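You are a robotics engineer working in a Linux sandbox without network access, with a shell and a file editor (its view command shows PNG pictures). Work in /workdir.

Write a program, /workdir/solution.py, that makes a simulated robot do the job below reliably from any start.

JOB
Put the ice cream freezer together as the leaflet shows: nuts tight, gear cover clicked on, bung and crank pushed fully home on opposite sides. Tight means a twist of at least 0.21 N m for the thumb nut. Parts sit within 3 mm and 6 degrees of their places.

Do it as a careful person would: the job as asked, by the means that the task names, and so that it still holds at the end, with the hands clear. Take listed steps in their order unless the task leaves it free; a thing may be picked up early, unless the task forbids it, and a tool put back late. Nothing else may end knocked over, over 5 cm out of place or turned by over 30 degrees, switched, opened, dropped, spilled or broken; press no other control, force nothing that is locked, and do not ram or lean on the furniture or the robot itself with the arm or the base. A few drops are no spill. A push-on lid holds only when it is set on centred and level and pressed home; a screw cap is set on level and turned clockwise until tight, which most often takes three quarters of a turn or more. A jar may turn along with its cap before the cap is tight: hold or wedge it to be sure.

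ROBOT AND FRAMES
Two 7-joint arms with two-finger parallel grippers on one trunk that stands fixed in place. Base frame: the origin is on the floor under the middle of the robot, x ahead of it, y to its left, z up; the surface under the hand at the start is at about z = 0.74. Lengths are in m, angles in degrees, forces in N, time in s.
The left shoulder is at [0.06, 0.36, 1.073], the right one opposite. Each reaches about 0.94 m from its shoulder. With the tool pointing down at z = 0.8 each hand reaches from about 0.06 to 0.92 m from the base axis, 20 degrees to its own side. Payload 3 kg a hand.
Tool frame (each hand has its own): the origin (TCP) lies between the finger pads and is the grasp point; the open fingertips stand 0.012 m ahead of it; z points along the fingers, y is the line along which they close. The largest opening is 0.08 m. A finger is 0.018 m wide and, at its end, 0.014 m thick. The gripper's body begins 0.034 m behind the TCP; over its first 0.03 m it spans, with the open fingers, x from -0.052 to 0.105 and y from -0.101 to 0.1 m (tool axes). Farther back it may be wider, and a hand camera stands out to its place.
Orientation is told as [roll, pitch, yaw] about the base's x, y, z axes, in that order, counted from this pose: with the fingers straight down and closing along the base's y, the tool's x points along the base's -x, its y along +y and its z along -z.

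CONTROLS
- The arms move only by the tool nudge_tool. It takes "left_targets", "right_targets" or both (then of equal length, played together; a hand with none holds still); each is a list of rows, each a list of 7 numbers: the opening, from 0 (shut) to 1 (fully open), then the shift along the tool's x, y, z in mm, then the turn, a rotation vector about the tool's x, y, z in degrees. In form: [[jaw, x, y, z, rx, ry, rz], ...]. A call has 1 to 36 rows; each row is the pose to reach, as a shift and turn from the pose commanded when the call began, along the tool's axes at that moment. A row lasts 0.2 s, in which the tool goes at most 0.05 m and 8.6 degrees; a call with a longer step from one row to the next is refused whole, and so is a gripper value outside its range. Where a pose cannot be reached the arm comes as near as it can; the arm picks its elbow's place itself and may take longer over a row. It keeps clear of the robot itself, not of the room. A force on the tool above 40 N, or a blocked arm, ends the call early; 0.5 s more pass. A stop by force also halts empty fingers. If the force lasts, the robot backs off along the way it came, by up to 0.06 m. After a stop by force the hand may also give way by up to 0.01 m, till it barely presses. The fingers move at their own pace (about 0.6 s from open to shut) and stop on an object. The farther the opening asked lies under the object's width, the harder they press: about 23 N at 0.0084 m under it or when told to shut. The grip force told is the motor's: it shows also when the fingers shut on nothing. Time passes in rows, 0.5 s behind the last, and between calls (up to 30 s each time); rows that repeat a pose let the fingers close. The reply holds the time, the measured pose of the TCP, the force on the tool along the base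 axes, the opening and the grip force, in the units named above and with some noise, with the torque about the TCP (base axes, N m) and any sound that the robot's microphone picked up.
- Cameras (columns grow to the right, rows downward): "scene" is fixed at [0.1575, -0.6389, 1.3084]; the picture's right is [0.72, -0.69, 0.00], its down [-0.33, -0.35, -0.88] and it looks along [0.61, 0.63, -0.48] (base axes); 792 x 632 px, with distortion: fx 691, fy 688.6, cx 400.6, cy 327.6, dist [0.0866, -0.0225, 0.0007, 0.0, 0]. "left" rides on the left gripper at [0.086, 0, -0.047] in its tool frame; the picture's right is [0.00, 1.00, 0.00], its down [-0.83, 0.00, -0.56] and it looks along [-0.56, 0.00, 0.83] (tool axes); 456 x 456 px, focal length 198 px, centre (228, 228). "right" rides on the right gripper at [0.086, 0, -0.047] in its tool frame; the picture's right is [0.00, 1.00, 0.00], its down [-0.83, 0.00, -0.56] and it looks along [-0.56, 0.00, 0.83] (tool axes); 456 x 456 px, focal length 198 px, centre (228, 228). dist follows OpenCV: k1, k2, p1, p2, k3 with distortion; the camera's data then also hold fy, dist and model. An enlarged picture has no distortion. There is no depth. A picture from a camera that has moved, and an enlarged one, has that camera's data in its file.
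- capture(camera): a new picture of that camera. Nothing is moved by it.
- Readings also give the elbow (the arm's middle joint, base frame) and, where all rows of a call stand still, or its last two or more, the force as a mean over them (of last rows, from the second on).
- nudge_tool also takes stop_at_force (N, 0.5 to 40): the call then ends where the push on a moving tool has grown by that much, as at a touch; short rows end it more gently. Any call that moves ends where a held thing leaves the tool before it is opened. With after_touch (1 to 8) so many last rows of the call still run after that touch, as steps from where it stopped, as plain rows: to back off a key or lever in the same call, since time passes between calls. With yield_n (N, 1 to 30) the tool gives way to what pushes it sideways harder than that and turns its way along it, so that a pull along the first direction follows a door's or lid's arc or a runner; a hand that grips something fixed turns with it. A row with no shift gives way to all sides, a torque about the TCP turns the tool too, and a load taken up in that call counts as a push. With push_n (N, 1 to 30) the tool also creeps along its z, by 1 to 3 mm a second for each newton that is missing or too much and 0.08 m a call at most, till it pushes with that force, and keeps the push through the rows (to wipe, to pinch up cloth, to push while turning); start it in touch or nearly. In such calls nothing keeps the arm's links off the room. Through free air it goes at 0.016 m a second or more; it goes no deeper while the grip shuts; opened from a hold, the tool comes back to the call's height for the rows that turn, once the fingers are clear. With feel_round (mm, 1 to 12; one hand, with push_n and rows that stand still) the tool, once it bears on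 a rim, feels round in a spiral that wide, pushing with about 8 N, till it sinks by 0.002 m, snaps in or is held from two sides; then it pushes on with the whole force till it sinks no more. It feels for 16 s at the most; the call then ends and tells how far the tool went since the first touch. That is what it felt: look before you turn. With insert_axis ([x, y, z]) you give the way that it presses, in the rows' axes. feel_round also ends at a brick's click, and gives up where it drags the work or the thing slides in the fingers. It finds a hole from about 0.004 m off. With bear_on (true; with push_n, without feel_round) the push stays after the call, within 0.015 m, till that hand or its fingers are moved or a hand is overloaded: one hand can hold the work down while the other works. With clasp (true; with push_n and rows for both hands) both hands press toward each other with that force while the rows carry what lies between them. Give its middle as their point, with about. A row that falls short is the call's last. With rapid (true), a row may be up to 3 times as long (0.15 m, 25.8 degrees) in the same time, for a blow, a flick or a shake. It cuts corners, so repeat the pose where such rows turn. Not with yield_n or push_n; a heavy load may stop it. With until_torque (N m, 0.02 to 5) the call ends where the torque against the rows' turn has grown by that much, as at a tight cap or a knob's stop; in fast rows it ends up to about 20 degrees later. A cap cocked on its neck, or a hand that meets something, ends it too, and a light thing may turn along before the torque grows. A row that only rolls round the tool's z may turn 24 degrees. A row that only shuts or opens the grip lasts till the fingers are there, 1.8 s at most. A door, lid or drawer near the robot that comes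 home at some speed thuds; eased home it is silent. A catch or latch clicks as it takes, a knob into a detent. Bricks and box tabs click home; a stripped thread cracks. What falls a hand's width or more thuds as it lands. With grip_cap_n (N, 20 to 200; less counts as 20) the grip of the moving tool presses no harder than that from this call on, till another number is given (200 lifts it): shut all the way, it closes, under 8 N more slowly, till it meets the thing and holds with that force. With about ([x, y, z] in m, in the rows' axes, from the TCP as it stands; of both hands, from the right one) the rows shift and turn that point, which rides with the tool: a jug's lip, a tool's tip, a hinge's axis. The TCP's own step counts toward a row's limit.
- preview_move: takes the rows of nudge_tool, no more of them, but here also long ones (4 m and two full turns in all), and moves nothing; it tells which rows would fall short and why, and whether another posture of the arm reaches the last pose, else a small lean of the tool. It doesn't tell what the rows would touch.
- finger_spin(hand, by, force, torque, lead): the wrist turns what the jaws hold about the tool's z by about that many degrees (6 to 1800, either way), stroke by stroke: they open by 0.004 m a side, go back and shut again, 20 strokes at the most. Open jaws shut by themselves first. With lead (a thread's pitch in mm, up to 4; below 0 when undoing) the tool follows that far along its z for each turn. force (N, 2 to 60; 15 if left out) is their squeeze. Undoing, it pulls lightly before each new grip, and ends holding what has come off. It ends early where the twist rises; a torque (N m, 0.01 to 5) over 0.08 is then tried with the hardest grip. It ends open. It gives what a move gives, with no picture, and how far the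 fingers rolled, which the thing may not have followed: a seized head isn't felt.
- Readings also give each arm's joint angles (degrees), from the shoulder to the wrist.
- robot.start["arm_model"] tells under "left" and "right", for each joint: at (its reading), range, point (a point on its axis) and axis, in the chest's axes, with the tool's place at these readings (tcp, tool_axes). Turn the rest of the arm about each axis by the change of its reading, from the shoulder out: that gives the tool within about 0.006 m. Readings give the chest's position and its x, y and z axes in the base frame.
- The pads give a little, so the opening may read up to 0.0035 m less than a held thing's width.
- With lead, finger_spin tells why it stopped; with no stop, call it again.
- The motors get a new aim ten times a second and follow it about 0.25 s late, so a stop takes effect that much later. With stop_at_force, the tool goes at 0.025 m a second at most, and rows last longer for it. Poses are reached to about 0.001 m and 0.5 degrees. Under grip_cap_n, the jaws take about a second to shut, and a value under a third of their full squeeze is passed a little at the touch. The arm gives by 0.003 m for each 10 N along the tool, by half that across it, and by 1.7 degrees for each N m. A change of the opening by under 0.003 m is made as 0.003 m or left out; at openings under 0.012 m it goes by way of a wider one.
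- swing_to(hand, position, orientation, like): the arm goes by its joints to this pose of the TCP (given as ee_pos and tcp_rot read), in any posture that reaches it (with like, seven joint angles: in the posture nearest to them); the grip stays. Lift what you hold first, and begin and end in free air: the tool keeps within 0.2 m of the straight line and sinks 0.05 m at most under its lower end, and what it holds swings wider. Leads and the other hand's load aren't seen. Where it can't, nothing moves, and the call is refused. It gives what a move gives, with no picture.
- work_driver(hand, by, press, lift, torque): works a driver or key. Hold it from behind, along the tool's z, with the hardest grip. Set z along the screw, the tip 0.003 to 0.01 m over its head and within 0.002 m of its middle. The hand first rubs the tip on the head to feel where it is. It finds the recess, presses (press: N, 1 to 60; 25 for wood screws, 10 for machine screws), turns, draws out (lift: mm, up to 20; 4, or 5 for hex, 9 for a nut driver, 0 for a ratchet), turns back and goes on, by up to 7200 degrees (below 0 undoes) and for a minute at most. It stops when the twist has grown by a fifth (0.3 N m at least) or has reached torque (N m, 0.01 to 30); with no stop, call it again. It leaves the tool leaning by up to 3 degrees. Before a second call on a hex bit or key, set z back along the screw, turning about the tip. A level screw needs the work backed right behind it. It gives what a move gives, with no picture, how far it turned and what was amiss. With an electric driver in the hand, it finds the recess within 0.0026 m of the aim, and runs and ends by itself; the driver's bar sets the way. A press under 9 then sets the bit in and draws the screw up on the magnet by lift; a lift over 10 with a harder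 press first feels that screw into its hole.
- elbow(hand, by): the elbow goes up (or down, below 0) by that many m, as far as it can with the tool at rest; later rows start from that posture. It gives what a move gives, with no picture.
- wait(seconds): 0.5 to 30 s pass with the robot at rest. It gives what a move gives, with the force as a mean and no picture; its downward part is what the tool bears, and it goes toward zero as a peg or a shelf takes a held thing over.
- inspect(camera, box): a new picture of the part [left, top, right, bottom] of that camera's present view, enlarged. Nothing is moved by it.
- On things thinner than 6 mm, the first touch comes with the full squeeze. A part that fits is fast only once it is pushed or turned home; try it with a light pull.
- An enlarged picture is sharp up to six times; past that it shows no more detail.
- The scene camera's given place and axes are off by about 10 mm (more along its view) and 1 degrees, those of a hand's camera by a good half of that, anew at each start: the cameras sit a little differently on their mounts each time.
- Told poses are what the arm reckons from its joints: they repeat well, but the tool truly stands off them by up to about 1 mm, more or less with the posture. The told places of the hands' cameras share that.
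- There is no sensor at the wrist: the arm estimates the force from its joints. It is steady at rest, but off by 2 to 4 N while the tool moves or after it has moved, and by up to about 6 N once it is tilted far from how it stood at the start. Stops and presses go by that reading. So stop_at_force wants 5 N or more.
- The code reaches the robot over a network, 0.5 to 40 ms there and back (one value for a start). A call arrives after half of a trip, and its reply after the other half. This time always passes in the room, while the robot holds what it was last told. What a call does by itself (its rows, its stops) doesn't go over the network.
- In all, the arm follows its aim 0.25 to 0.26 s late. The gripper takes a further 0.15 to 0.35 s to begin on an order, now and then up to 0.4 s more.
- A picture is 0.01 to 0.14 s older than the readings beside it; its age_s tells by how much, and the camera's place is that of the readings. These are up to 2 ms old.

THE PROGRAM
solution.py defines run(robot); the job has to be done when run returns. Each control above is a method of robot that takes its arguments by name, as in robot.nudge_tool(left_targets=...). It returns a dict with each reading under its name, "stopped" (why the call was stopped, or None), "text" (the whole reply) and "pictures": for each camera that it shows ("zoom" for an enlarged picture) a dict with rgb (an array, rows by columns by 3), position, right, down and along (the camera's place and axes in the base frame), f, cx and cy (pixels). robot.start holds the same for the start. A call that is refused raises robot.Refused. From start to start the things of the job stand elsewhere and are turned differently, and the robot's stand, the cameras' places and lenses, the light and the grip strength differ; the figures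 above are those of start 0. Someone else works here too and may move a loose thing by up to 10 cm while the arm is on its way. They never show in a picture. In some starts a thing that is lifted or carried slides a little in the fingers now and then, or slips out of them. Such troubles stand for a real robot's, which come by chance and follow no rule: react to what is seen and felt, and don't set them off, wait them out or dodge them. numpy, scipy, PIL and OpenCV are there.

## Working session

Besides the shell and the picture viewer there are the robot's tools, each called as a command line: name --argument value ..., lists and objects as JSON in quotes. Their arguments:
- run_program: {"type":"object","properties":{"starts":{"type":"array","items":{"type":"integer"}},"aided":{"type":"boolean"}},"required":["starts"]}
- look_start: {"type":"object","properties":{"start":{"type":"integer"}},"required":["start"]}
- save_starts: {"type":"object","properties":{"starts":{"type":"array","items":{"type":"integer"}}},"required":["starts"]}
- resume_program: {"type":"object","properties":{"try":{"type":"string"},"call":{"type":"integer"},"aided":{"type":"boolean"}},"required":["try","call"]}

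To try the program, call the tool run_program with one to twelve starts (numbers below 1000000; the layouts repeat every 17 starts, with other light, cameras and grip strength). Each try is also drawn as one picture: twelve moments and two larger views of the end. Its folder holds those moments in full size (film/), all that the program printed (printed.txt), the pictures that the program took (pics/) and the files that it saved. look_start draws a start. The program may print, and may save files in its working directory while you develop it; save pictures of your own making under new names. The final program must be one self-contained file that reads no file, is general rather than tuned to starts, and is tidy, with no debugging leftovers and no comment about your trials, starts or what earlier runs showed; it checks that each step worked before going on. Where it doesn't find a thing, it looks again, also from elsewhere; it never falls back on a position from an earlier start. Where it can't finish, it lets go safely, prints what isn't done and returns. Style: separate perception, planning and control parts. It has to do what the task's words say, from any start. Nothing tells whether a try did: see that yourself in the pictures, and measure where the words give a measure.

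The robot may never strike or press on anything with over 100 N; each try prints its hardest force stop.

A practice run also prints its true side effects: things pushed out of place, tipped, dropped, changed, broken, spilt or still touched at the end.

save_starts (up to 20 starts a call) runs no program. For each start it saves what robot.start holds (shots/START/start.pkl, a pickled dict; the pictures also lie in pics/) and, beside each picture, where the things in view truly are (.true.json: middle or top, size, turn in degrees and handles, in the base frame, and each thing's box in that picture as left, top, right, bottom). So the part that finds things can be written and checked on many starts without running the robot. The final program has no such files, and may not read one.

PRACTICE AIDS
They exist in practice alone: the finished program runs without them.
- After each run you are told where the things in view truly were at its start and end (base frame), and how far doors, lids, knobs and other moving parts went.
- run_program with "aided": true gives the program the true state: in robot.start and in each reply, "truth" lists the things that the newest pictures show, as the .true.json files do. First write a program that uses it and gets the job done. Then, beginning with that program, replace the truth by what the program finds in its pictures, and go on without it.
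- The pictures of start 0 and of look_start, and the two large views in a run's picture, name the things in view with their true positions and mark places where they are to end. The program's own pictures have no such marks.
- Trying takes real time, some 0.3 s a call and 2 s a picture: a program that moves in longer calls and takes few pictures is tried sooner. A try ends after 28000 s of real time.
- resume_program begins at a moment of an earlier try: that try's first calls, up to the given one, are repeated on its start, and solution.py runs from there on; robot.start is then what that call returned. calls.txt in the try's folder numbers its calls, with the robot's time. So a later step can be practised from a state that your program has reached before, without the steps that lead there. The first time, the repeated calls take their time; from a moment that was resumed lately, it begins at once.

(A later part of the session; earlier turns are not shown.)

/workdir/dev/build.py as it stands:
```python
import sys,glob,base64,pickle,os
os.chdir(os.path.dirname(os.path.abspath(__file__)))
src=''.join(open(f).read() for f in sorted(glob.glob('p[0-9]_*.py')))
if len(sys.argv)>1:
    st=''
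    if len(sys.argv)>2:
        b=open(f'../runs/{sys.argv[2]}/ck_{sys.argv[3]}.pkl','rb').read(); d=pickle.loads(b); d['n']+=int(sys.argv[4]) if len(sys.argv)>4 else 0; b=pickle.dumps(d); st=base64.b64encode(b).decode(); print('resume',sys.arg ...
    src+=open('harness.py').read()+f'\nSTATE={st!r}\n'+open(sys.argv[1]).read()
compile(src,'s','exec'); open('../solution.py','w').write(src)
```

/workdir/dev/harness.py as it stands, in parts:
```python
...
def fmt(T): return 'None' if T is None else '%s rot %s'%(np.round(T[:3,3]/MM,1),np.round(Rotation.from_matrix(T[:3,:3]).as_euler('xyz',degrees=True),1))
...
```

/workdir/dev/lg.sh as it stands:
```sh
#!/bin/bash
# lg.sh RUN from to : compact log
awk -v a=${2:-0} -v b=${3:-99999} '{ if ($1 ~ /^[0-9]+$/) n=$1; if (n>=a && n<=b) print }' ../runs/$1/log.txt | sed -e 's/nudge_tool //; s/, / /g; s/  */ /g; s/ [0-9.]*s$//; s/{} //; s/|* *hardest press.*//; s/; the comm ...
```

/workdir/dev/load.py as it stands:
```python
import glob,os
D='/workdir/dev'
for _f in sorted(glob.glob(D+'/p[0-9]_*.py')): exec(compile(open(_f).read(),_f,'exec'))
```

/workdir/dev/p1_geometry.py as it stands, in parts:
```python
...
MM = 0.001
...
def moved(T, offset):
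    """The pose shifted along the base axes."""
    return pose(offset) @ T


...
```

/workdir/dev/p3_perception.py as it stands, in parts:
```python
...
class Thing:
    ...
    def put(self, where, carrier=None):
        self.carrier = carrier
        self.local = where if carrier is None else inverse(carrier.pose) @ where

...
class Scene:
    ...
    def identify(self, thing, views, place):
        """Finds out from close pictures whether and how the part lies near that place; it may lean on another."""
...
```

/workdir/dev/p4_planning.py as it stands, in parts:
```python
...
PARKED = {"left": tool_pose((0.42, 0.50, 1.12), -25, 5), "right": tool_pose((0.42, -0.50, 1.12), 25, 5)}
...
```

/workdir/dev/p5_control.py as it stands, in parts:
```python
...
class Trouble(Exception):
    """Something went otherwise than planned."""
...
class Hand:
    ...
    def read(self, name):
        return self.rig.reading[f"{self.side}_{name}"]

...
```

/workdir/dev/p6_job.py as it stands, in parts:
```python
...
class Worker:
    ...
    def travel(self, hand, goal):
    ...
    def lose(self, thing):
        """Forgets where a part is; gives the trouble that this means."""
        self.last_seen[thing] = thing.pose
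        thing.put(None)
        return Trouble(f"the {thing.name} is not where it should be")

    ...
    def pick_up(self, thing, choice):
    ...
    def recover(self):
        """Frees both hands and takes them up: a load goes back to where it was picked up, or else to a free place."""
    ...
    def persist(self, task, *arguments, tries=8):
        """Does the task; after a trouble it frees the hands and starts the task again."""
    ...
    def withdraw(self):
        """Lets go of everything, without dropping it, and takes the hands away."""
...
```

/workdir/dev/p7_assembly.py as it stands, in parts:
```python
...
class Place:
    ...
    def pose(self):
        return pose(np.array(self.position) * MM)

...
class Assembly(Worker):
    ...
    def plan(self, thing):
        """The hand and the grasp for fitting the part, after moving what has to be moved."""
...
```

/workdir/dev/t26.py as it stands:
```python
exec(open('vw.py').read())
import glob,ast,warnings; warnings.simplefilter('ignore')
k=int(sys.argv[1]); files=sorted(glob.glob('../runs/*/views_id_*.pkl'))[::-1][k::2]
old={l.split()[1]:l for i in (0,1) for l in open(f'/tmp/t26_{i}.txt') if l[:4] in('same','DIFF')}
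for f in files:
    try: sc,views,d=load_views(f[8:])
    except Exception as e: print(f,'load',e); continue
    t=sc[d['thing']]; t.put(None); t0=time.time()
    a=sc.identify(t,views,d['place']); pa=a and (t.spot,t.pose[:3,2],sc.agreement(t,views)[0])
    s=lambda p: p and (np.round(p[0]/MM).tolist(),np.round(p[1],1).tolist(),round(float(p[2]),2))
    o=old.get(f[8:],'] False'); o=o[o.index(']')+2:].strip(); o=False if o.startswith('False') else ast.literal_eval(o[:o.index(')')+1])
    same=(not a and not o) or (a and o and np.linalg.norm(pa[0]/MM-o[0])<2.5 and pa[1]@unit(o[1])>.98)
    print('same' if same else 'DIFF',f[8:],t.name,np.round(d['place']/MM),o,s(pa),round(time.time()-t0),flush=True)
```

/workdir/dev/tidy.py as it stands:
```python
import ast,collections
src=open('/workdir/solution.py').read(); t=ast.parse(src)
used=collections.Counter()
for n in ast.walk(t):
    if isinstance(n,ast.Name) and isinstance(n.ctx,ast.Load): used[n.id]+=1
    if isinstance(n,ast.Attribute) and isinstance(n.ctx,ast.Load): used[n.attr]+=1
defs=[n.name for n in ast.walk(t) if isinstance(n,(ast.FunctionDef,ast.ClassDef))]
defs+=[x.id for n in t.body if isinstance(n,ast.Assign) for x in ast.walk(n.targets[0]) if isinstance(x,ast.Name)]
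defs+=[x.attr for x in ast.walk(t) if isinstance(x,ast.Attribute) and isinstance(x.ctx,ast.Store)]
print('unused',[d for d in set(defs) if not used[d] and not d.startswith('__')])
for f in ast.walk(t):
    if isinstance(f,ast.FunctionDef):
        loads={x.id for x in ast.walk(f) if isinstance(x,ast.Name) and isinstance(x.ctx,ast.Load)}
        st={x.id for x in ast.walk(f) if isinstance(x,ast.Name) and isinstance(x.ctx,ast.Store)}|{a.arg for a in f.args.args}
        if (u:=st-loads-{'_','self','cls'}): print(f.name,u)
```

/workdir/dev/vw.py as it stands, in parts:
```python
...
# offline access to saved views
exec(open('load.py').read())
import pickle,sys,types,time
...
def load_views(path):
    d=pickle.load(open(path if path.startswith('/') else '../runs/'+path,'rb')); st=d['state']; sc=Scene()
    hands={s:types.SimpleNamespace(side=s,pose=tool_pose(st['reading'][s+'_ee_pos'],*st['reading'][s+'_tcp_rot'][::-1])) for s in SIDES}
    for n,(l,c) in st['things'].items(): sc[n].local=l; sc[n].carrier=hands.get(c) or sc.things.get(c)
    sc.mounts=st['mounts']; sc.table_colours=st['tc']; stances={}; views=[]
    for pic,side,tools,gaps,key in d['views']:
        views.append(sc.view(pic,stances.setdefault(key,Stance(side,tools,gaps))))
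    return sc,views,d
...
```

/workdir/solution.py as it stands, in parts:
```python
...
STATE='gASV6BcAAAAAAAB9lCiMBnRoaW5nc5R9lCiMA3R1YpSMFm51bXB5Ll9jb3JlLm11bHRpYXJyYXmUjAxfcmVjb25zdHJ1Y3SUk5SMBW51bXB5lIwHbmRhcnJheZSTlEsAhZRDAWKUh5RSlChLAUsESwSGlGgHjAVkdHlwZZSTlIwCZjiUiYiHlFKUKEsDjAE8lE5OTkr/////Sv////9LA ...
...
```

```bash
cd /workdir/dev; grep "^##" ../runs/059_start107/log.txt | cut -c1-150 | sed -n 1,30p; ./lg.sh 059_start107 570 612 260
```

```text
## [267] replay off by [  2.4 221.5]
## [267] TROUBLE the first nut is not where it should be ['_run_module_as_main', '_run_code', 'lose']
## [267] checkpoint firstnut_267
## [272] suspects first nut [[656.0, -246.0]] near [ 680. -190.]
## [277] identify first nut [ 656. -246.] [ 645.9 -245.2  759.5] rot [-134.4   25.  -169.7] tumbled
## [277] grip crank right [ 703.9 -273.2  755. ] rot [180.    0.  -65.7]
## [286] set_down crank [ 715.1 -349.7  752. ] rot [  90.     0.  -155.7]
## [287] TROUBLE the load slipped out of the right hand ['set_aside', 'set_down', 'travel', 'follow', 'play']
## [287] checkpoint recover_287
## [289] TROUBLE the crank is not where it should be ['_run_module_as_main', '_run_code', 'go_on', 'recover', 'lose']
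## [291] checkpoint firstnut_291
## [295] suspects crank [[712.0, -438.0]] near [ 716. -350.]
## [300] identify crank [ 712. -438.] [ 713.3 -366.5  752. ] rot [  90.     0.  -156.7] 
## [300] grip first nut right [ 649.8 -251.7  757.7] rot [177.5  -9.4 121.2]
## [309] take_over first nut right A [ 660. -150. 1100.] rot [ 61.8 -56.8  39.1] B [ 660.5 -141.7 1102.5] rot [  47.2  -28.9 -173.5]
## [321] set_down first nut [ 630. -160.  740.] rot [   0.     0.  -169.7]
## [328] grip first nut right [ 630.4 -160.2  755. ] rot [180.    0.  -49.7]
## [350] release first nut [-0.1  0.1  5.8] rot [  0.3   0.2 -30.1]
## [382] holds_fast False
## [401] holds_fast False
## [420] holds_fast False
## [432] holds_fast True
## [438] DONE first nut [  1.3 104.1 187.8] rot [  0.3   0.2 -30.1] short -0.2 clicks 0
## [438] checkpoint secondnut_438
## [438] grip second nut left [731. 300. 755.] rot [180.   0. 135.]
## [461] release second nut [ 0.2 -0.8  6.4] rot [  0.1   0.2 134.8]
## [505] holds_fast True
## [511] TROUBLE the second nut is not home ['_run_module_as_main', '_run_code', 'go_on', 'fit', 'verify']
## [511] checkpoint recover_511
## [514] checkpoint secondnut_514
571 elbow left 0 {'hand': 'left' 'by': 0.2} -> [0.6794 0.0638 1.0451] [0.3 -0.1 -134.7] F [-1.0 0.6 0.0] J [10 27 20] gap 0.0596 0 t 1105.4 left hand out of reach approached as far as the arm can: row 1
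572 left 18 [0.8 127.5 -490.8 -77.7 4.9 3.7 -109.6] -> [0.4212 0.5 1.121] [0.1 5.2 -25.1] F [-1.4 -1.4 -0.5] J [-18 -28 -1] gap 0.0596 0 t 1110.3
573 right 8 [0.6 -202.8 -2.9 94.1 0.3 -7.1 -8.2] -> [0.5974 -0.4198 1.0083] [0.0 -1.9 33.4] F [0.3 0.2 -1.3] J [-11 2 4] gap 0.046 0 t 1112.7
574 right 11 [0.6 -262.1 -42.3 165.1 -1.4 -10.1 -11.5] {'stop_at_force': 15} -> [0.8433 -0.3079 0.8527] [0.2 -12.3 45.3] F [-0.4 0.3 0.0] J [-4 54 10] gap 0.046 0 t 1125.7
# agree cover [0.08 0. ] NO [ 855.5 -322.1 740. ] rot [-0. -0. -0.] v70
## [575] TROUBLE the cover is not where it should be ['insert' 'pick_up' 'grip' 'approach' 'lose']
## [575] checkpoint recover_575
576 wait right 0 {'seconds': 1} -> [0.8432 -0.3075 0.8531] [0.2 -12.4 45.2] F [-0.4 0.4 0.0] J [-4 54 10] gap 0.046 0 t 1127.3
577 left 2 [0.9 0.0 0.0 0.0 0.0 0.0 0.0] -> [0.4213 0.5006 1.1207] [0.1 5.2 -25.1] F [1.5 -2.1 -0.1] J [-18 -28 -2] gap 0.0716 0 t 1129.4
578 right 2 [0.7 0.0 0.0 0.0 0.0 0.0 0.0] -> [0.8432 -0.3075 0.8531] [0.2 -12.4 45.2] F [-0.4 0.5 0.0] J [-4 54 10] gap 0.058 0 t 1130.7
579 right 6 [0.7 -31.5 0.5 -143.5 0.0 0.0 0.0] -> [0.8436 -0.3064 0.9998] [0.2 -12.4 45.2] F [0.4 -0.6 -0.1] J [-4 44 10] gap 0.058 0 t 1132.5
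## [579] checkpoint cover_579
580 right 9 [1.0 137.5 149.6 -152.8 5.1 11.7 45.0] -> [0.6216 -0.3195 1.1202] [-0.2 0.0 -0.3] F [0.7 0.4 -1.0] J [1 1 4] gap 0.08 0 t 1135.6
582 right 10 [1.0 -37.6 149.7 -0.3 -0.2 -0.1 -70.3] -> [0.6585 -0.1702 1.1196] [-0.3 0.0 70.1] F [0.4 -0.1 -0.4] J [6 13 12] gap 0.08 0 t 1139.1
## [583] suspects cover [[868.0 -378.0] [880.0 -438.0]] near [ 844. -308.]
584 right 8 [0.8 119.7 -147.0 107.0 -0.2 0.1 15.7] -> [0.7563 -0.3324 1.0139] [0.5 0.2 54.6] F [0.7 -0.8 -0.4] J [-2 30 5] gap 0.06 0 t 1141.9
585 right 5 [0.8 45.6 -105.6 63.6 0.5 -0.2 9.6] {'stop_at_force': 15} -> [0.8145 -0.431 0.9496] [-0.4 0.1 44.9] F [-0.5 -0.2 -0.2] J [-6 46 2] gap 0.06 0 t 1147.7
587 right 10 [0.8 -55.9 71.7 -0.6 -0.4 0.2 74.9] -> [0.8041 -0.341 0.9497] [0.1 0.0 -30.3] F [-0.2 -0.9 0.3] J [8 43 -9] gap 0.06 0 t 1150.3
# agree cover [0.65 0.9 ] [ 873.4 -393.2 740. ] rot [ 0. 0. -0.4] v71
## [588] identify cover [ 868. -378.] [ 873.4 -393.2 740. ] rot [ 0. 0. -0.4] 
## [588] grip cover right [ 873.4 -393.2 782. ] rot [180. 12. 179.6]
589 right 5 [0.6 -86.1 -10.3 97.7 -3.0 -11.7 -29.8] {'stop_at_force': 15} -> [0.8732 -0.3926 0.8519] [0.0 -12.2 -0.3] F [0.2 1.0 0.8] J [0 59 -3] gap 0.046 0 t 1157.6
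# agree cover [0.91 0.87] [ 873.6 -393.3 740. ] rot [ 0. 0. -0.4] v73
591 right 2 [0.6 7.0 -0.7 34.2 0.0 0.2 0.1] -> [0.8737 -0.3931 0.8172] [0.4 -11.8 -0.4] F [0.3 -0.5 0.0] J [-1 63 -3] gap 0.046 0 t 1158.7
592 right 2 [0.6 5.7 -0.4 26.6 0.4 -0.2 0.0] {'stop_at_force': 10} -> [0.8737 -0.3933 0.79] [0.0 -12.1 -0.3] F [-0.1 0.3 1.1] J [-1 66 -3] gap 0.046 0 t 1160.4
593 right 1 [0.6 1.8 -0.0 7.8 0.0 0.1 0.1] {'stop_at_force': 10} -> [0.8735 -0.3933 0.7815] [-0.4 -11.8 -0.3] F [0.0 0.4 1.1] J [0 68 -3] gap 0.046 0 t 1161.2
594 right 2 [0.0 0.0 0.0 0.0 0.0 0.0 0.0] -> [0.8736 -0.3933 0.7816] [-0.4 -11.8 -0.3] F [0.0 0.6 1.1] J [0 68 -3] gap 0.0225 26 t 1163.2
595 right 3 [0.0 -2.0 -0.1 -9.8 0.0 0.0 0.0] -> [0.8736 -0.3934 0.7913] [-0.4 -11.8 -0.3] F [0.1 0.3 -0.8] J [0 66 -3] gap 0.0225 27 t 1164.4
596 right 3 [0.0 -4.1 -0.1 -19.6 0.0 0.0 0.0] -> [0.8739 -0.3934 0.8119] [-0.4 -11.8 -0.3] F [0.5 -0.2 -0.7] J [0 64 -3] gap 0.0225 26 t 1165.5
# agree cover [0.87 0.82] right [ 8.6 -0.5 39.8] rot [-179.7 -12. 180. ] v74
598 right 26 [0.0 160.7 448.6 -234.6 -1.3 -0.1 -5.9] -> [0.8626 -0.3708 1.0131] [-0.4 -11.9 -0.3] F [0.1 -0.4 0.7] J [2 46 -4] gap 0.0 20 t 1168.3 stopped in row 10 (right hand): the held thing left the tool heard: thud
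## [598] TROUBLE the load slipped out of the right hand ['insert' 'carry' 'travel' 'follow' 'play']
## [598] checkpoint recover_598
599 wait right 0 {'seconds': 1} -> [0.8627 -0.3709 1.0129] [-0.4 -11.8 -0.3] F [0.4 -0.4 -0.3] J [2 46 -4] gap 0.0 20 t 1169.8
600 left 2 [1.0 0.0 0.0 0.0 0.0 0.0 0.0] -> [0.4212 0.5006 1.1208] [0.1 5.1 -25.1] F [0.7 -0.7 0.4] J [-18 -28 -2] gap 0.0796 0 t 1171.1
## [600] TROUBLE the cover is not where it should be ['_run_module_as_main' '_run_code' 'go_on' 'recover' 'lose']
601 right 2 [0.2 0.0 0.0 0.0 0.0 0.0 0.0] -> [0.8627 -0.371 1.0129] [-0.4 -11.8 -0.3] F [0.4 -0.4 -0.3] J [1 46 -4] gap 0.012 0 t 1172.2
## [601] checkpoint cover_601
602 right 10 [1.0 215.9 48.6 -154.9 -0.4 11.8 -0.3] -> [0.6196 -0.3194 1.1194] [0.0 -0.2 0.0] F [0.8 0.1 -1.1] J [6 0 -2] gap 0.08 0 t 1175.6
604 right 10 [1.0 -40.4 149.4 -0.5 -0.1 0.2 -70.0] -> [0.6607 -0.1699 1.1199] [0.0 0.0 70.2] F [-1.2 -1.4 -0.5] J [12 13 7] gap 0.08 0 t 1178.2
## [605] suspects cover [[944.0 -246.0] [932.0 -306.0]] near [ 862. -372.]
606 right 5 [0.8 24.9 -86.1 98.2 2.2 -9.3 26.1] -> [0.7327 -0.2222 1.0218] [0.0 -9.5 44.0] F [0.2 0.1 -0.3] J [8 22 3] gap 0.06 0 t 1181.1
607 right 5 [0.8 0.5 -98.6 110.5 7.4 -10.3 28.1] {'stop_at_force': 15} -> [0.8128 -0.2812 0.9135] [-0.1 -20.0 14.9] F [-0.4 0.2 1.1] J [8 38 -3] gap 0.06 0 t 1187.5
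## [608] TROUBLE no hand has room there ['find_lost' 'search' 'examine' 'vantage' 'reach']
609 right 4 [0.8 -14.8 -54.7 49.9 -0.1 -0.0 -0.1] {'stop_at_force': 15} -> [0.8572 -0.326 0.8704] [-0.1 -20.0 15.0] F [-0.1 0.8 0.5] J [4 50 -2] gap 0.06 0 t 1191.5
## [610] TROUBLE no hand has room there ['find_lost' 'search' 'examine' 'vantage' 'reach']
611 right 16 [1.0 55.5 356.5 -286.4 5.2 27.2 60.4] -> [0.6209 -0.0214 1.1214] [0.1 10.3 -45.1] F [1.0 -1.3 -1.6] J [37 20 -10] gap 0.08 0 t 1195.3
## [612] suspects cover [[940.0 -246.0] [952.0 -306.0]] near [ 862. -372.]
```

```bash
cd /workdir/dev; export OMP_NUM_THREADS=1; cat > z.py <<'E'
def experiment(j):
    import warnings; warnings.simplefilter('ignore')
    for name in ('gear','cover'):
        t=j.scene[name]; c=j.plan(t); hand=j.pick_up(t,c)
        j.travel(hand,PARKED[hand.side])
        j.picked_from[t]=(moved(j.picked_from[t][0],np.r_[1.4,0,0]),None)
        if name=='gear': j.lose(j.tub); j.recover()
        else: j.recover=lambda:(_ for _ in ()).throw(Trouble('forced')); j.withdraw(); del j.recover
        print(name,'known',t.known,'last',fmt(j.last_seen[t]),[round(h.gap,3) for h in j.hands.values()])
        j.persist(j.fit,t,tries=3); j.to_do.pop(0)
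E
python3 build.py z.py 057_start107 gear_403
```

```text
resume 057_start107 call 403
```

resume_program --try "057_start107" --call 403

```text
start 107: the program ran to its end; ended at 1160 s after 184 calls; force stops 0; side effects: none; picture: runs/060_start107/film.png
truly, at the start (base frame, m): wooden freezer tub middle [0.802, 0.079, 0.839], turned -81.0 degrees; cream can middle [0.832, 0.298, 0.81], turned -65.0 degrees; dasher middle [0.884, 0.461, 0.841], turned -87.0 degrees; can lid middle [0.668, 0.359, 0.754], turned -102.0 degrees; gear frame middle [0.775, -0.149, 0.755], turned -90.0 degrees; drive gear middle [0.7, 0.482, 0.751], turned -89.0 degrees; freezer crank middle [0.663, -0.269, 0.752], turned -65.0 degrees; wooden bung middle [0.689, 0.26, 0.75], turned -119.0 degrees; gear cover middle [0.843, -0.307, 0.761], turned 7.0 degrees; thumb nut middle [0.568, 0.171, 0.747], turned -16.0 degrees; thumb nut middle [0.589, -0.025, 0.747], turned -21.0 degrees
truly, at the end (base frame, m): wooden freezer tub middle [0.669, 0.052, 0.839], turned -134.0 degrees; cream can middle [0.672, 0.054, 0.824], turned -65.0 degrees; can lid middle [0.671, 0.054, 0.9], turned -95.0 degrees; gear frame middle [0.648, 0.03, 0.933], turned -134.0 degrees; drive gear middle [0.671, 0.055, 0.939], turned -135.0 degrees; freezer crank middle [0.663, -0.269, 0.752], turned -65.0 degrees; wooden bung middle [0.747, 0.133, 0.845], turned -134.0 degrees; gear cover middle [0.672, 0.054, 0.956], turned 7.0 degrees; thumb nut middle [0.597, 0.127, 0.935], turned -40.0 degrees; thumb nut middle [0.746, -0.018, 0.935], turned -40.0 degrees
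415 ['gear'] the tub is not where it should be
425 ['gear'] no clear way for the left hand
431 ['gear'] the gear is not where it should be
gear known False last [670.5 498.9 740.5] rot [ 0.   0.  91.1] [0.039, 0.08]
457 ['gear'] the load slipped out of the left hand
458 ['gear'] the gear is not where it should be
483 ['gear'] the load slipped out of the left hand
484 ['gear'] the gear is not where it should be
540 ['cover'] forced
540 ['cover'] forced
546 ['cover'] the cover is not where it should be
cover known False last [ 789.8 -241.2  740.6] rot [-0.2 -0.2  0.1] [0.06, 0.043]
ALL DONE
```

```bash
cd /workdir/dev; export OMP_NUM_THREADS=1; (timeout 570 python3 t26.py 0 > /tmp/t26_n0.txt 2>&1 &); timeout 570 python3 t26.py 1 > /tmp/t26_n1.txt 2>&1; sleep 5; cat /tmp/t26_n0.txt /tmp/t26_n1.txt | cut -c1-4 | sort | uniq -c; grep -h -v "^same" /tmp/t26_n0.txt /tmp/t26_n1.txt | cut -c1-220
```

```text
     30 DIFF
    100 same
DIFF 060_start107/views_id_557.pkl cover [ 784. -246.] False ([790.0, -241.0, 762.0], [0.0, 0.0, 1.0], 0.74) 1
DIFF 060_start107/views_id_469.pkl gear [672. 358.] False ([672.0, 359.0, 748.0], [0.0, 0.0, 1.0], 0.89) 2
DIFF 059_start107/views_id_588.pkl cover [ 868. -378.] False ([873.0, -393.0, 762.0], [0.0, 0.0, 1.0], 0.65) 1
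DIFF 059_start107/views_id_277.pkl first nut [ 656. -246.] False ([651.0, -254.0, 751.0], [0.4, -0.6, -0.6], 0.91) 6
DIFF 055_start90/views_id_166.pkl can [920. 378.] False ([996.0, 405.0, 786.0], [0.9, 0.4, 0.0], 0.92) 2
DIFF 053_start97/views_id_384.pkl can [788. 270.] False ([770.0, 357.0, 786.0], [-0.2, 1.0, -0.0], 0.93) 2
DIFF 053_start97/views_id_250.pkl can [788. 266.] False ([769.0, 354.0, 787.0], [-0.1, 1.0, -0.0], 0.92) 2
DIFF 052_start97/views_id_180.pkl can [892. 174.] False ([948.0, 113.0, 786.0], [0.7, -0.7, -0.0], 0.93) 2
DIFF 049_start97/views_id_180.pkl can [892. 174.] False ([947.0, 114.0, 786.0], [0.7, -0.7, -0.0], 0.94) 2
DIFF 047_start97/views_id_318.pkl can [936.  58.] ([948.0, 113.0, 786.0], [0.7, -0.7, 0.0], 0.95) False 2
DIFF 047_start97/views_id_298.pkl can [936.  58.] ([948.0, 113.0, 787.0], [0.7, -0.7, 0.0], 0.94) False 2
DIFF 047_start97/views_id_279.pkl can [932.  86.] ([948.0, 113.0, 786.0], [0.7, -0.7, 0.0], 0.96) False 2
DIFF 047_start97/views_id_241.pkl can [932.  54.] ([939.0, 103.0, 786.0], [0.7, -0.7, 0.0], 0.55) False 2
DIFF 047_start97/views_id_216.pkl can [880. 222.] False ([948.0, 114.0, 786.0], [0.7, -0.7, -0.0], 0.91) 2
DIFF 060_start107/views_id_497.pkl gear [672. 358.] False ([673.0, 361.0, 748.0], [0.0, 0.0, 1.0], 0.87) 2
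DIFF 060_start107/views_id_440.pkl gear [668. 498.] False ([670.0, 497.0, 748.0], [0.0, 0.0, 1.0], 0.91) 2
DIFF 059_start107/views_id_300.pkl crank [ 712. -438.] False ([687.0, -456.0, 752.0], [-0.4, 0.9, 0.0], 0.68) 7
DIFF 058_start107/views_id_277.pkl first nut [ 656. -246.] False ([651.0, -253.0, 752.0], [0.4, -0.7, -0.6], 0.9) 6
DIFF 054_start97/views_id_180.pkl can [892. 174.] False ([948.0, 114.0, 787.0], [0.7, -0.7, -0.0], 0.93) 2
DIFF 053_start97/views_id_317.pkl can [788. 270.] False ([771.0, 355.0, 787.0], [-0.1, 1.0, -0.0], 0.94) 2
DIFF 053_start97/views_id_180.pkl can [892. 174.] False ([948.0, 113.0, 787.0], [0.7, -0.7, -0.0], 0.91) 2
DIFF 051_start97/views_id_180.pkl can [892. 174.] False ([947.0, 114.0, 786.0], [0.7, -0.7, -0.0], 0.94) 2
DIFF 048_start97/views_id_180.pkl can [892. 170.] False ([948.0, 114.0, 786.0], [0.7, -0.7, -0.0], 0.91) 2
DIFF 047_start97/views_id_331.pkl can [884. 222.] False ([948.0, 114.0, 786.0], [0.7, -0.7, -0.0], 0.88) 2
DIFF 047_start97/views_id_311.pkl can [880. 222.] False ([853.0, 217.0, 786.0], [-0.7, 0.7, -0.0], 0.74) 2
DIFF 047_start97/views_id_291.pkl can [880. 222.] False ([948.0, 114.0, 786.0], [0.7, -0.7, -0.0], 0.9) 2
DIFF 047_start97/views_id_257.pkl can [880. 222.] False ([948.0, 114.0, 786.0], [0.7, -0.7, -0.0], 0.9) 2
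DIFF 047_start97/views_id_223.pkl can [936.  58.] ([938.0, 102.0, 787.0], [0.7, -0.7, 0.0], 0.52) False 2
DIFF 047_start97/views_id_204.pkl can [928.  94.] ([948.0, 113.0, 786.0], [0.7, -0.7, 0.0], 0.95) False 2
DIFF 042_start58/views_id_125.pkl can [884. 234.] ([813.0, 221.0, 880.0], [0.0, 0.0, 1.0], 0.65) False 2
```

```bash
cd /workdir/dev; export OMP_NUM_THREADS=1; cat > t40.py <<'E'
import sys,glob
src=open('vw.py').read().replace("exec(open('load.py').read())","for _f in sorted(glob.glob(sys.argv[1]+'/p[0-9]_*.py')): exec(open(_f).read())")
exec(src); import warnings; warnings.simplefilter('ignore')
for f in [l.split()[1] for i in (0,1) for l in open(f'/tmp/t26_n{i}.txt') if l.startswith('DIFF')]:
    sc,views,d=load_views(f); t=sc[d['thing']]; t.put(None); a=sc.identify(t,views,d['place'])
    print(f,a and (np.round(t.spot/MM/3).tolist(),np.round(t.pose[2,2],1)))
E
(python3 t40.py old/v50 > /tmp/a50.txt &); python3 t40.py . > /tmp/a51.txt; sleep 5; diff /tmp/a50.txt /tmp/a51.txt; wc -l /tmp/a5?.txt
```

```text
4c4
< 059_start107/views_id_277.pkl ([218.0, -84.0, 248.0], np.float64(-1.0))
---
> 059_start107/views_id_277.pkl ([217.0, -85.0, 250.0], np.float64(-0.6))
18c18
< 058_start107/views_id_277.pkl ([217.0, -83.0, 248.0], np.float64(-1.0))
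---
> 058_start107/views_id_277.pkl ([217.0, -84.0, 251.0], np.float64(-0.6))
  30 /tmp/a50.txt
  30 /tmp/a51.txt
  60 total
```

```bash
cd /workdir/dev; export OMP_NUM_THREADS=1; (timeout 560 python3 mock.py 0 2 4 6 8 10 12 14 16 > /tmp/m0b.txt 2>&1 &) ; timeout 560 python3 mock.py 1 3 5 7 9 11 13 15 > /tmp/m1b.txt 2>&1; sleep 60; grep -h layout /tmp/m0b.txt /tmp/m1b.txt | cut -c1-70; diff <(grep -v layout /tmp/m0.txt; grep -v layout /tmp/m1.txt) <(grep -v layout /tmp/m0b.txt; grep -v layout /tmp/m1b.txt) | cut -c1-200
```

```text
layout 0/0: ok calls 303 rows 1719 pics 103 51s
layout 2/0: ok calls 317 rows 1758 pics 106 58s
layout 4/0: ok calls 303 rows 1734 pics 103 46s
layout 6/0: ok calls 315 rows 1754 pics 106 43s
layout 8/0: ok calls 301 rows 1703 pics 103 56s
layout 10/0: ok calls 318 rows 1779 pics 106 43s
layout 12/0: ok calls 316 rows 1763 pics 106 49s
layout 14/0: ok calls 301 rows 1690 pics 103 38s
layout 1/0: ok calls 301 rows 1710 pics 103 41s
layout 3/0: ok calls 316 rows 1752 pics 106 54s
layout 5/0: ok calls 316 rows 1775 pics 106 47s
layout 7/0: ok calls 301 rows 1684 pics 103 39s
layout 9/0: ok calls 315 rows 1767 pics 106 47s
layout 11/0: ok calls 301 rows 1671 pics 103 45s
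layout 13/0: ok calls 305 rows 1710 pics 103 53s
layout 15/0: ok calls 303 rows 1717 pics 103 39s
9d8
<     first/r (down 670,-200) second/l (down 630,240) tub/l bung/l tub/l can/l dasher/l lid/l frame/r first/r second/l gear/l cover/r crank/r
```

```bash
cd /workdir/dev; python3 build.py; python3 tidy.py; mkdir -p old/v51; cp p?_*.py ../solution.py old/v51/; grep -c "harness\|STATE" ../solution.py; awk 'length>140' ../solution.py | wc -l; diff old/v50/solution.py ../solution.py | grep -c '^[<>]'
```

```text
unused ['run']
0
0
111
```

run_program --starts '[117,118,119,120,121,122,123,124,125,126,127,128]'

```text
start 117: the program ran to its end; ended at 998 s after 533 calls; force stops 0; side effects: none; picture: runs/061_start117/film.png
truly, at the start (base frame, m): wooden freezer tub middle [0.786, 0.077, 0.839], turned -85.0 degrees; cream can middle [0.847, 0.308, 0.81], turned -94.0 degrees; dasher middle [0.863, 0.454, 0.841], turned -60.0 degrees; can lid middle [0.669, 0.331, 0.754], turned -98.0 degrees; gear frame middle [0.791, -0.142, 0.755], turned -90.0 degrees; drive gear middle [0.651, 0.435, 0.751], turned -94.0 degrees; freezer crank middle [0.712, -0.317, 0.752], turned -61.0 degrees; wooden bung middle [0.561, 0.14, 0.75], turned -67.0 degrees; gear cover middle [0.857, -0.311, 0.761], turned 15.0 degrees; thumb nut middle [0.624, 0.139, 0.747], turned -6.0 degrees; thumb nut middle [0.594, 0.05, 0.747], turned -15.0 degrees
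truly, at the end (base frame, m): wooden freezer tub middle [0.674, 0.056, 0.839], turned -134.0 degrees; cream can middle [0.677, 0.058, 0.824], turned -105.0 degrees; dasher middle [0.677, 0.059, 0.855], turned -134.0 degrees; can lid middle [0.677, 0.058, 0.9], turned -97.0 degrees; gear frame middle [0.652, 0.034, 0.933], turned -134.0 degrees; drive gear middle [0.676, 0.058, 0.939], turned -135.0 degrees; freezer crank middle [0.584, -0.037, 0.903], turned -134.0 degrees; wooden bung middle [0.752, 0.137, 0.845], turned -134.0 degrees; gear cover middle [0.675, 0.059, 0.956], turned 17.0 degrees; thumb nut middle [0.601, 0.131, 0.935], turned -91.0 degrees; thumb nut middle [0.751, -0.013, 0.935], turned -49.0 degrees
The freezer is put together.

start 118: the program ran to its end; ended at 1121 s after 620 calls; force stops 0; side effects: none; picture: runs/061_start118/film.png
truly, at the start (base frame, m): wooden freezer tub middle [0.801, 0.073, 0.839], turned -95.0 degrees; cream can middle [0.818, 0.307, 0.81], turned -102.0 degrees; dasher middle [0.776, 0.457, 0.841], turned -74.0 degrees; can lid middle [0.682, 0.309, 0.754], turned -87.0 degrees; gear frame middle [0.735, -0.138, 0.755], turned -91.0 degrees; drive gear middle [0.626, 0.473, 0.751], turned -64.0 degrees; freezer crank middle [0.66, -0.313, 0.752], turned -80.0 degrees; wooden bung middle [0.564, 0.263, 0.75], turned -68.0 degrees; gear cover middle [0.898, -0.302, 0.761], turned -4.0 degrees; thumb nut middle [0.606, 0.141, 0.747], turned 19.0 degrees; thumb nut middle [0.605, 0.084, 0.747], turned -35.0 degrees
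truly, at the end (base frame, m): wooden freezer tub middle [0.673, 0.058, 0.839], turned -134.0 degrees; cream can middle [0.676, 0.06, 0.824], turned -101.0 degrees; can lid middle [0.676, 0.059, 0.9], turned -86.0 degrees; gear frame middle [0.652, 0.035, 0.933], turned -134.0 degrees; freezer crank middle [0.584, -0.036, 0.903], turned -134.0 degrees; wooden bung middle [0.751, 0.139, 0.845], turned -134.0 degrees; gear cover middle [0.675, 0.06, 0.956], turned 0.0 degrees; thumb nut middle [0.6, 0.132, 0.935], turned 50.0 degrees; thumb nut middle [0.75, -0.012, 0.935], turned -48.0 degrees
The freezer is put together.

start 119: the program ran to its end; ended at 980 s after 526 calls; force stops 0; side effects: none; picture: runs/061_start119/film.png
truly, at the start (base frame, m): wooden freezer tub middle [0.77, 0.102, 0.839], turned -94.0 degrees; cream can middle [0.816, 0.296, 0.81], turned -102.0 degrees; dasher middle [0.861, 0.423, 0.841], turned -85.0 degrees; can lid middle [0.674, 0.299, 0.754], turned -87.0 degrees; gear frame middle [0.75, -0.122, 0.755], turned -95.0 degrees; drive gear middle [0.661, 0.439, 0.751], turned -73.0 degrees; freezer crank middle [0.599, -0.276, 0.752], turned -83.0 degrees; wooden bung middle [0.583, 0.291, 0.75], turned -81.0 degrees; gear cover middle [0.788, -0.272, 0.761], turned 33.0 degrees; thumb nut middle [0.577, 0.187, 0.747], turned 31.0 degrees; thumb nut middle [0.595, 0.122, 0.747], turned -29.0 degrees
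truly, at the end (base frame, m): wooden freezer tub middle [0.675, 0.059, 0.839], turned -133.0 degrees; cream can middle [0.677, 0.062, 0.824], turned -101.0 degrees; dasher middle [0.676, 0.062, 0.855], turned -133.0 degrees; can lid middle [0.677, 0.062, 0.9], turned -86.0 degrees; gear frame middle [0.654, 0.037, 0.933], turned -133.0 degrees; drive gear middle [0.676, 0.062, 0.939], turned -43.0 degrees; freezer crank middle [0.587, -0.035, 0.903], turned -133.0 degrees; wooden bung middle [0.752, 0.141, 0.845], turned -133.0 degrees; gear cover middle [0.677, 0.062, 0.956], turned 34.0 degrees; thumb nut middle [0.602, 0.133, 0.935], turned 38.0 degrees; thumb nut middle [0.753, -0.009, 0.935], turned -9.0 degrees
The freezer is put together.

start 120: the program ran to its end; ended at 1049 s after 573 calls; force stops 0; side effects: none; picture: runs/061_start120/film.png
truly, at the start (base frame, m): wooden freezer tub middle [0.806, 0.104, 0.839], turned -84.0 degrees; cream can middle [0.8, 0.302, 0.81], turned -78.0 degrees; dasher middle [0.79, 0.429, 0.841], turned -96.0 degrees; can lid middle [0.666, 0.331, 0.754], turned -91.0 degrees; gear frame middle [0.747, -0.123, 0.755], turned -82.0 degrees; drive gear middle [0.587, 0.436, 0.751], turned -82.0 degrees; freezer crank middle [0.684, -0.297, 0.752], turned -68.0 degrees; wooden bung middle [0.592, 0.221, 0.75], turned -92.0 degrees; gear cover middle [0.838, -0.323, 0.761], turned -13.0 degrees; thumb nut middle [0.595, 0.16, 0.747], turned -4.0 degrees; thumb nut middle [0.584, 0.031, 0.747], turned -2.0 degrees; dasher block middle [0.79, 0.429, 0.751], turned -96.0 degrees
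truly, at the end (base frame, m): wooden freezer tub middle [0.673, 0.058, 0.839], turned -136.0 degrees; cream can middle [0.675, 0.06, 0.824], turned -94.0 degrees; can lid middle [0.675, 0.06, 0.9], turned -93.0 degrees; gear frame middle [0.651, 0.036, 0.933], turned -135.0 degrees; freezer crank middle [0.581, -0.033, 0.903], turned -135.0 degrees; wooden bung middle [0.753, 0.136, 0.845], turned -136.0 degrees; gear cover middle [0.675, 0.06, 0.956], turned -14.0 degrees; thumb nut middle [0.602, 0.134, 0.935], turned -33.0 degrees; thumb nut middle [0.748, -0.014, 0.935], turned -57.0 degrees
The freezer is put together.

start 121: the program ran to its end; ended at 1018 s after 544 calls; force stops 0; side effects: none; picture: runs/061_start121/film.png
truly, at the start (base frame, m): wooden freezer tub middle [0.811, 0.087, 0.839], turned -97.0 degrees; cream can middle [0.772, 0.303, 0.81], turned -100.0 degrees; dasher middle [0.796, 0.458, 0.841], turned -129.0 degrees; can lid middle [0.61, 0.335, 0.754], turned -72.0 degrees; gear frame middle [0.759, -0.146, 0.755], turned -91.0 degrees; drive gear middle [0.659, 0.486, 0.751], turned -108.0 degrees; freezer crank middle [0.722, -0.274, 0.752], turned -95.0 degrees; wooden bung middle [0.637, 0.233, 0.75], turned -115.0 degrees; gear cover middle [0.852, -0.31, 0.761], turned -12.0 degrees; thumb nut middle [0.563, 0.184, 0.747], turned -26.0 degrees; thumb nut middle [0.643, 0.032, 0.747], turned 0.0 degrees
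truly, at the end (base frame, m): wooden freezer tub middle [0.674, 0.06, 0.839], turned -133.0 degrees; cream can middle [0.677, 0.062, 0.824], turned -98.0 degrees; can lid middle [0.676, 0.062, 0.9], turned -70.0 degrees; gear frame middle [0.653, 0.038, 0.933], turned -133.0 degrees; freezer crank middle [0.586, -0.033, 0.903], turned -133.0 degrees; gear cover middle [0.677, 0.063, 0.956], turned -10.0 degrees; thumb nut middle [0.601, 0.134, 0.935], turned -44.0 degrees; thumb nut middle [0.752, -0.009, 0.935], turned 4.0 degrees
The freezer is put together.

start 122: the program ran to its end; ended at 1061 s after 552 calls; force stops 0; side effects: none; picture: runs/061_start122/film.png
truly, at the start (base frame, m): wooden freezer tub middle [0.774, 0.088, 0.839], turned -111.0 degrees; cream can middle [0.799, 0.3, 0.81], turned -89.0 degrees; dasher middle [0.789, 0.439, 0.841], turned -63.0 degrees; can lid middle [0.629, 0.34, 0.754], turned -104.0 degrees; gear frame middle [0.775, -0.149, 0.755], turned -90.0 degrees; drive gear middle [0.621, 0.471, 0.751], turned -99.0 degrees; freezer crank middle [0.654, -0.267, 0.752], turned -114.0 degrees; wooden bung middle [0.596, 0.151, 0.75], turned -85.0 degrees; gear cover middle [0.867, -0.292, 0.761], turned -9.0 degrees; thumb nut middle [0.554, 0.076, 0.747], turned 2.0 degrees; thumb nut middle [0.56, -0.007, 0.747], turned -6.0 degrees; dasher block middle [0.789, 0.439, 0.751], turned -63.0 degrees
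truly, at the end (base frame, m): wooden freezer tub middle [0.671, 0.057, 0.839], turned -135.0 degrees; cream can middle [0.673, 0.059, 0.824], turned -104.0 degrees; dasher middle [0.673, 0.06, 0.855], turned -135.0 degrees; can lid middle [0.674, 0.06, 0.9], turned -104.0 degrees; gear frame middle [0.649, 0.035, 0.933], turned -134.0 degrees; drive gear middle [0.673, 0.059, 0.939], turned -133.0 degrees; freezer crank middle [0.58, -0.035, 0.903], turned -134.0 degrees; wooden bung middle [0.75, 0.137, 0.845], turned -135.0 degrees; gear cover middle [0.673, 0.059, 0.956], turned -8.0 degrees; thumb nut middle [0.599, 0.132, 0.935], turned -9.0 degrees; thumb nut middle [0.747, -0.014, 0.935], turned -11.0 degrees
The freezer is put together.

start 123: the program ran to its end; ended at 979 s after 525 calls; force stops 0; side effects: none; picture: runs/061_start123/film.png
truly, at the start (base frame, m): wooden freezer tub middle [0.771, 0.109, 0.839], turned -82.0 degrees; cream can middle [0.822, 0.306, 0.81], turned -95.0 degrees; dasher middle [0.837, 0.444, 0.841], turned -95.0 degrees; can lid middle [0.671, 0.331, 0.754], turned -94.0 degrees; gear frame middle [0.807, -0.126, 0.755], turned -92.0 degrees; drive gear middle [0.701, 0.479, 0.751], turned -73.0 degrees; freezer crank middle [0.719, -0.28, 0.752], turned -100.0 degrees; wooden bung middle [0.598, 0.237, 0.75], turned -123.0 degrees; gear cover middle [0.921, -0.296, 0.761], turned -22.0 degrees; thumb nut middle [0.579, 0.151, 0.747], turned 18.0 degrees; thumb nut middle [0.567, 0.065, 0.747], turned 16.0 degrees
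truly, at the end (base frame, m): wooden freezer tub middle [0.675, 0.059, 0.839], turned -134.0 degrees; cream can middle [0.678, 0.061, 0.824], turned -108.0 degrees; can lid middle [0.678, 0.061, 0.9], turned -96.0 degrees; gear frame middle [0.654, 0.036, 0.933], turned -134.0 degrees; freezer crank middle [0.586, -0.035, 0.903], turned -134.0 degrees; wooden bung middle [0.753, 0.139, 0.845], turned -134.0 degrees; gear cover middle [0.677, 0.06, 0.956], turned -21.0 degrees; thumb nut middle [0.602, 0.133, 0.935], turned 4.0 degrees; thumb nut middle [0.752, -0.012, 0.935], turned 9.0 degrees
The freezer is put together.

start 124: the program ran to its end; ended at 1012 s after 518 calls; force stops 1, the hardest at 40 N; side effects: none; picture: runs/061_start124/film.png
truly, at the start (base frame, m): wooden freezer tub middle [0.802, 0.079, 0.839], turned -81.0 degrees; cream can middle [0.832, 0.298, 0.81], turned -65.0 degrees; dasher middle [0.884, 0.461, 0.841], turned -87.0 degrees; can lid middle [0.668, 0.359, 0.754], turned -102.0 degrees; gear frame middle [0.775, -0.149, 0.755], turned -90.0 degrees; drive gear middle [0.7, 0.482, 0.751], turned -89.0 degrees; freezer crank middle [0.663, -0.269, 0.752], turned -65.0 degrees; wooden bung middle [0.689, 0.26, 0.75], turned -119.0 degrees; gear cover middle [0.843, -0.307, 0.761], turned 7.0 degrees; thumb nut middle [0.568, 0.171, 0.747], turned -16.0 degrees; thumb nut middle [0.589, -0.025, 0.747], turned -21.0 degrees
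truly, at the end (base frame, m): wooden freezer tub middle [0.676, 0.061, 0.839], turned -136.0 degrees; cream can middle [0.679, 0.063, 0.824], turned -66.0 degrees; can lid middle [0.679, 0.064, 0.9], turned -102.0 degrees; gear frame middle [0.654, 0.039, 0.933], turned -136.0 degrees; freezer crank middle [0.583, -0.029, 0.903], turned -136.0 degrees; wooden bung middle [0.757, 0.139, 0.845], turned -136.0 degrees; gear cover middle [0.678, 0.063, 0.956], turned 6.0 degrees; thumb nut middle [0.606, 0.138, 0.935], turned -53.0 degrees; thumb nut middle [0.751, -0.012, 0.935], turned -51.0 degrees
The freezer is put together.

start 125: the program ran to its end; ended at 1041 s after 561 calls; force stops 0; side effects: none; picture: runs/061_start125/film.png
truly, at the start (base frame, m): wooden freezer tub middle [0.765, 0.087, 0.839], turned -103.0 degrees; cream can middle [0.816, 0.3, 0.81], turned -71.0 degrees; dasher middle [0.91, 0.447, 0.841], turned -118.0 degrees; can lid middle [0.681, 0.3, 0.754], turned -86.0 degrees; gear frame middle [0.775, -0.149, 0.755], turned -90.0 degrees; drive gear middle [0.62, 0.436, 0.751], turned -95.0 degrees; freezer crank middle [0.608, -0.152, 0.752], turned -93.0 degrees; wooden bung middle [0.598, 0.29, 0.75], turned -99.0 degrees; gear cover middle [0.846, -0.301, 0.761], turned -4.0 degrees; thumb nut middle [0.566, 0.124, 0.747], turned -12.0 degrees; thumb nut middle [0.593, 0.008, 0.747], turned -19.0 degrees
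truly, at the end (base frame, m): wooden freezer tub middle [0.676, 0.059, 0.839], turned -134.0 degrees; cream can middle [0.678, 0.062, 0.824], turned -69.0 degrees; dasher middle [0.678, 0.062, 0.855], turned -134.0 degrees; can lid middle [0.679, 0.062, 0.9], turned -85.0 degrees; gear frame middle [0.654, 0.037, 0.933], turned -134.0 degrees; drive gear middle [0.678, 0.062, 0.939], turned -134.0 degrees; freezer crank middle [0.587, -0.034, 0.903], turned -134.0 degrees; wooden bung middle [0.754, 0.14, 0.845], turned -134.0 degrees; gear cover middle [0.678, 0.061, 0.956], turned -1.0 degrees; thumb nut middle [0.603, 0.133, 0.935], turned -42.0 degrees; thumb nut middle [0.753, -0.011, 0.935], turned -39.0 degrees
The freezer is put together.

start 126: the program ran to its end; ended at 1019 s after 554 calls; force stops 0; side effects: none; picture: runs/061_start126/film.png
truly, at the start (base frame, m): wooden freezer tub middle [0.772, 0.095, 0.839], turned -85.0 degrees; cream can middle [0.821, 0.287, 0.81], turned -95.0 degrees; dasher middle [0.909, 0.438, 0.841], turned -80.0 degrees; can lid middle [0.691, 0.303, 0.754], turned -83.0 degrees; gear frame middle [0.825, -0.127, 0.755], turned -93.0 degrees; drive gear middle [0.671, 0.443, 0.751], turned -125.0 degrees; freezer crank middle [0.631, -0.285, 0.752], turned -94.0 degrees; wooden bung middle [0.594, 0.246, 0.75], turned -81.0 degrees; gear cover middle [0.788, -0.313, 0.761], turned -25.0 degrees; thumb nut middle [0.557, 0.179, 0.747], turned -6.0 degrees; thumb nut middle [0.576, -0.015, 0.747], turned 32.0 degrees
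truly, at the end (base frame, m): wooden freezer tub middle [0.673, 0.057, 0.839], turned -134.0 degrees; cream can middle [0.676, 0.059, 0.824], turned -94.0 degrees; can lid middle [0.676, 0.059, 0.9], turned -83.0 degrees; gear frame middle [0.652, 0.034, 0.933], turned -134.0 degrees; freezer crank middle [0.584, -0.037, 0.903], turned -134.0 degrees; wooden bung middle [0.752, 0.137, 0.845], turned -134.0 degrees; gear cover middle [0.676, 0.058, 0.956], turned -24.0 degrees; thumb nut middle [0.601, 0.131, 0.935], turned 13.0 degrees; thumb nut middle [0.75, -0.014, 0.935], turned 1.0 degrees
The freezer is put together.

start 127: the program ran to its end; ended at 1046 s after 569 calls; force stops 0; side effects: none; picture: runs/061_start127/film.png
truly, at the start (base frame, m): wooden freezer tub middle [0.751, 0.118, 0.839], turned -88.0 degrees; cream can middle [0.815, 0.307, 0.81], turned -95.0 degrees; dasher middle [0.755, 0.465, 0.841], turned -71.0 degrees; can lid middle [0.612, 0.324, 0.754], turned -88.0 degrees; gear frame middle [0.763, -0.119, 0.755], turned -95.0 degrees; drive gear middle [0.615, 0.467, 0.751], turned -78.0 degrees; freezer crank middle [0.672, -0.289, 0.752], turned -108.0 degrees; wooden bung middle [0.586, 0.189, 0.75], turned -67.0 degrees; gear cover middle [0.842, -0.271, 0.761], turned 15.0 degrees; thumb nut middle [0.567, 0.135, 0.747], turned 17.0 degrees; thumb nut middle [0.555, 0.08, 0.747], turned 3.0 degrees
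truly, at the end (base frame, m): wooden freezer tub middle [0.674, 0.059, 0.839], turned -134.0 degrees; cream can middle [0.676, 0.061, 0.824], turned -93.0 degrees; dasher middle [0.676, 0.06, 0.855], turned -134.0 degrees; can lid middle [0.675, 0.06, 0.9], turned -88.0 degrees; gear frame middle [0.652, 0.036, 0.933], turned -134.0 degrees; freezer crank middle [0.585, -0.035, 0.903], turned -134.0 degrees; wooden bung middle [0.753, 0.139, 0.845], turned -134.0 degrees; gear cover middle [0.676, 0.061, 0.956], turned 16.0 degrees; thumb nut middle [0.601, 0.133, 0.935], turned -61.0 degrees; thumb nut middle [0.751, -0.012, 0.935], turned -15.0 degrees
The freezer is put together.

start 128: the program ran to its end; ended at 1055 s after 546 calls; force stops 0; side effects: none; picture: runs/061_start128/film.png
truly, at the start (base frame, m): wooden freezer tub middle [0.805, 0.082, 0.839], turned -97.0 degrees; cream can middle [0.951, 0.278, 0.81], turned -92.0 degrees; dasher middle [0.778, 0.322, 0.841], turned -83.0 degrees; can lid middle [0.649, 0.325, 0.754], turned -96.0 degrees; gear frame middle [0.775, -0.149, 0.755], turned -90.0 degrees; drive gear middle [0.57, 0.434, 0.751], turned -92.0 degrees; freezer crank middle [0.709, -0.24, 0.752], turned -63.0 degrees; wooden bung middle [0.561, 0.25, 0.75], turned -100.0 degrees; gear cover middle [0.839, -0.3, 0.761], turned 3.0 degrees; thumb nut middle [0.558, 0.128, 0.747], turned -11.0 degrees; thumb nut middle [0.614, 0.124, 0.747], turned 11.0 degrees; dasher block middle [0.778, 0.322, 0.751], turned -83.0 degrees
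truly, at the end (base frame, m): wooden freezer tub middle [0.675, 0.059, 0.839], turned -135.0 degrees; cream can middle [0.677, 0.06, 0.824], turned -151.0 degrees; can lid middle [0.677, 0.06, 0.9], turned -96.0 degrees; gear frame middle [0.653, 0.037, 0.933], turned -135.0 degrees; freezer crank middle [0.583, -0.032, 0.903], turned -136.0 degrees; wooden bung middle [0.754, 0.138, 0.845], turned -135.0 degrees; gear cover middle [0.677, 0.061, 0.956], turned 2.0 degrees; thumb nut middle [0.603, 0.135, 0.935], turned -72.0 degrees; thumb nut middle [0.75, -0.013, 0.935], turned -13.0 degrees
The freezer is put together.
```

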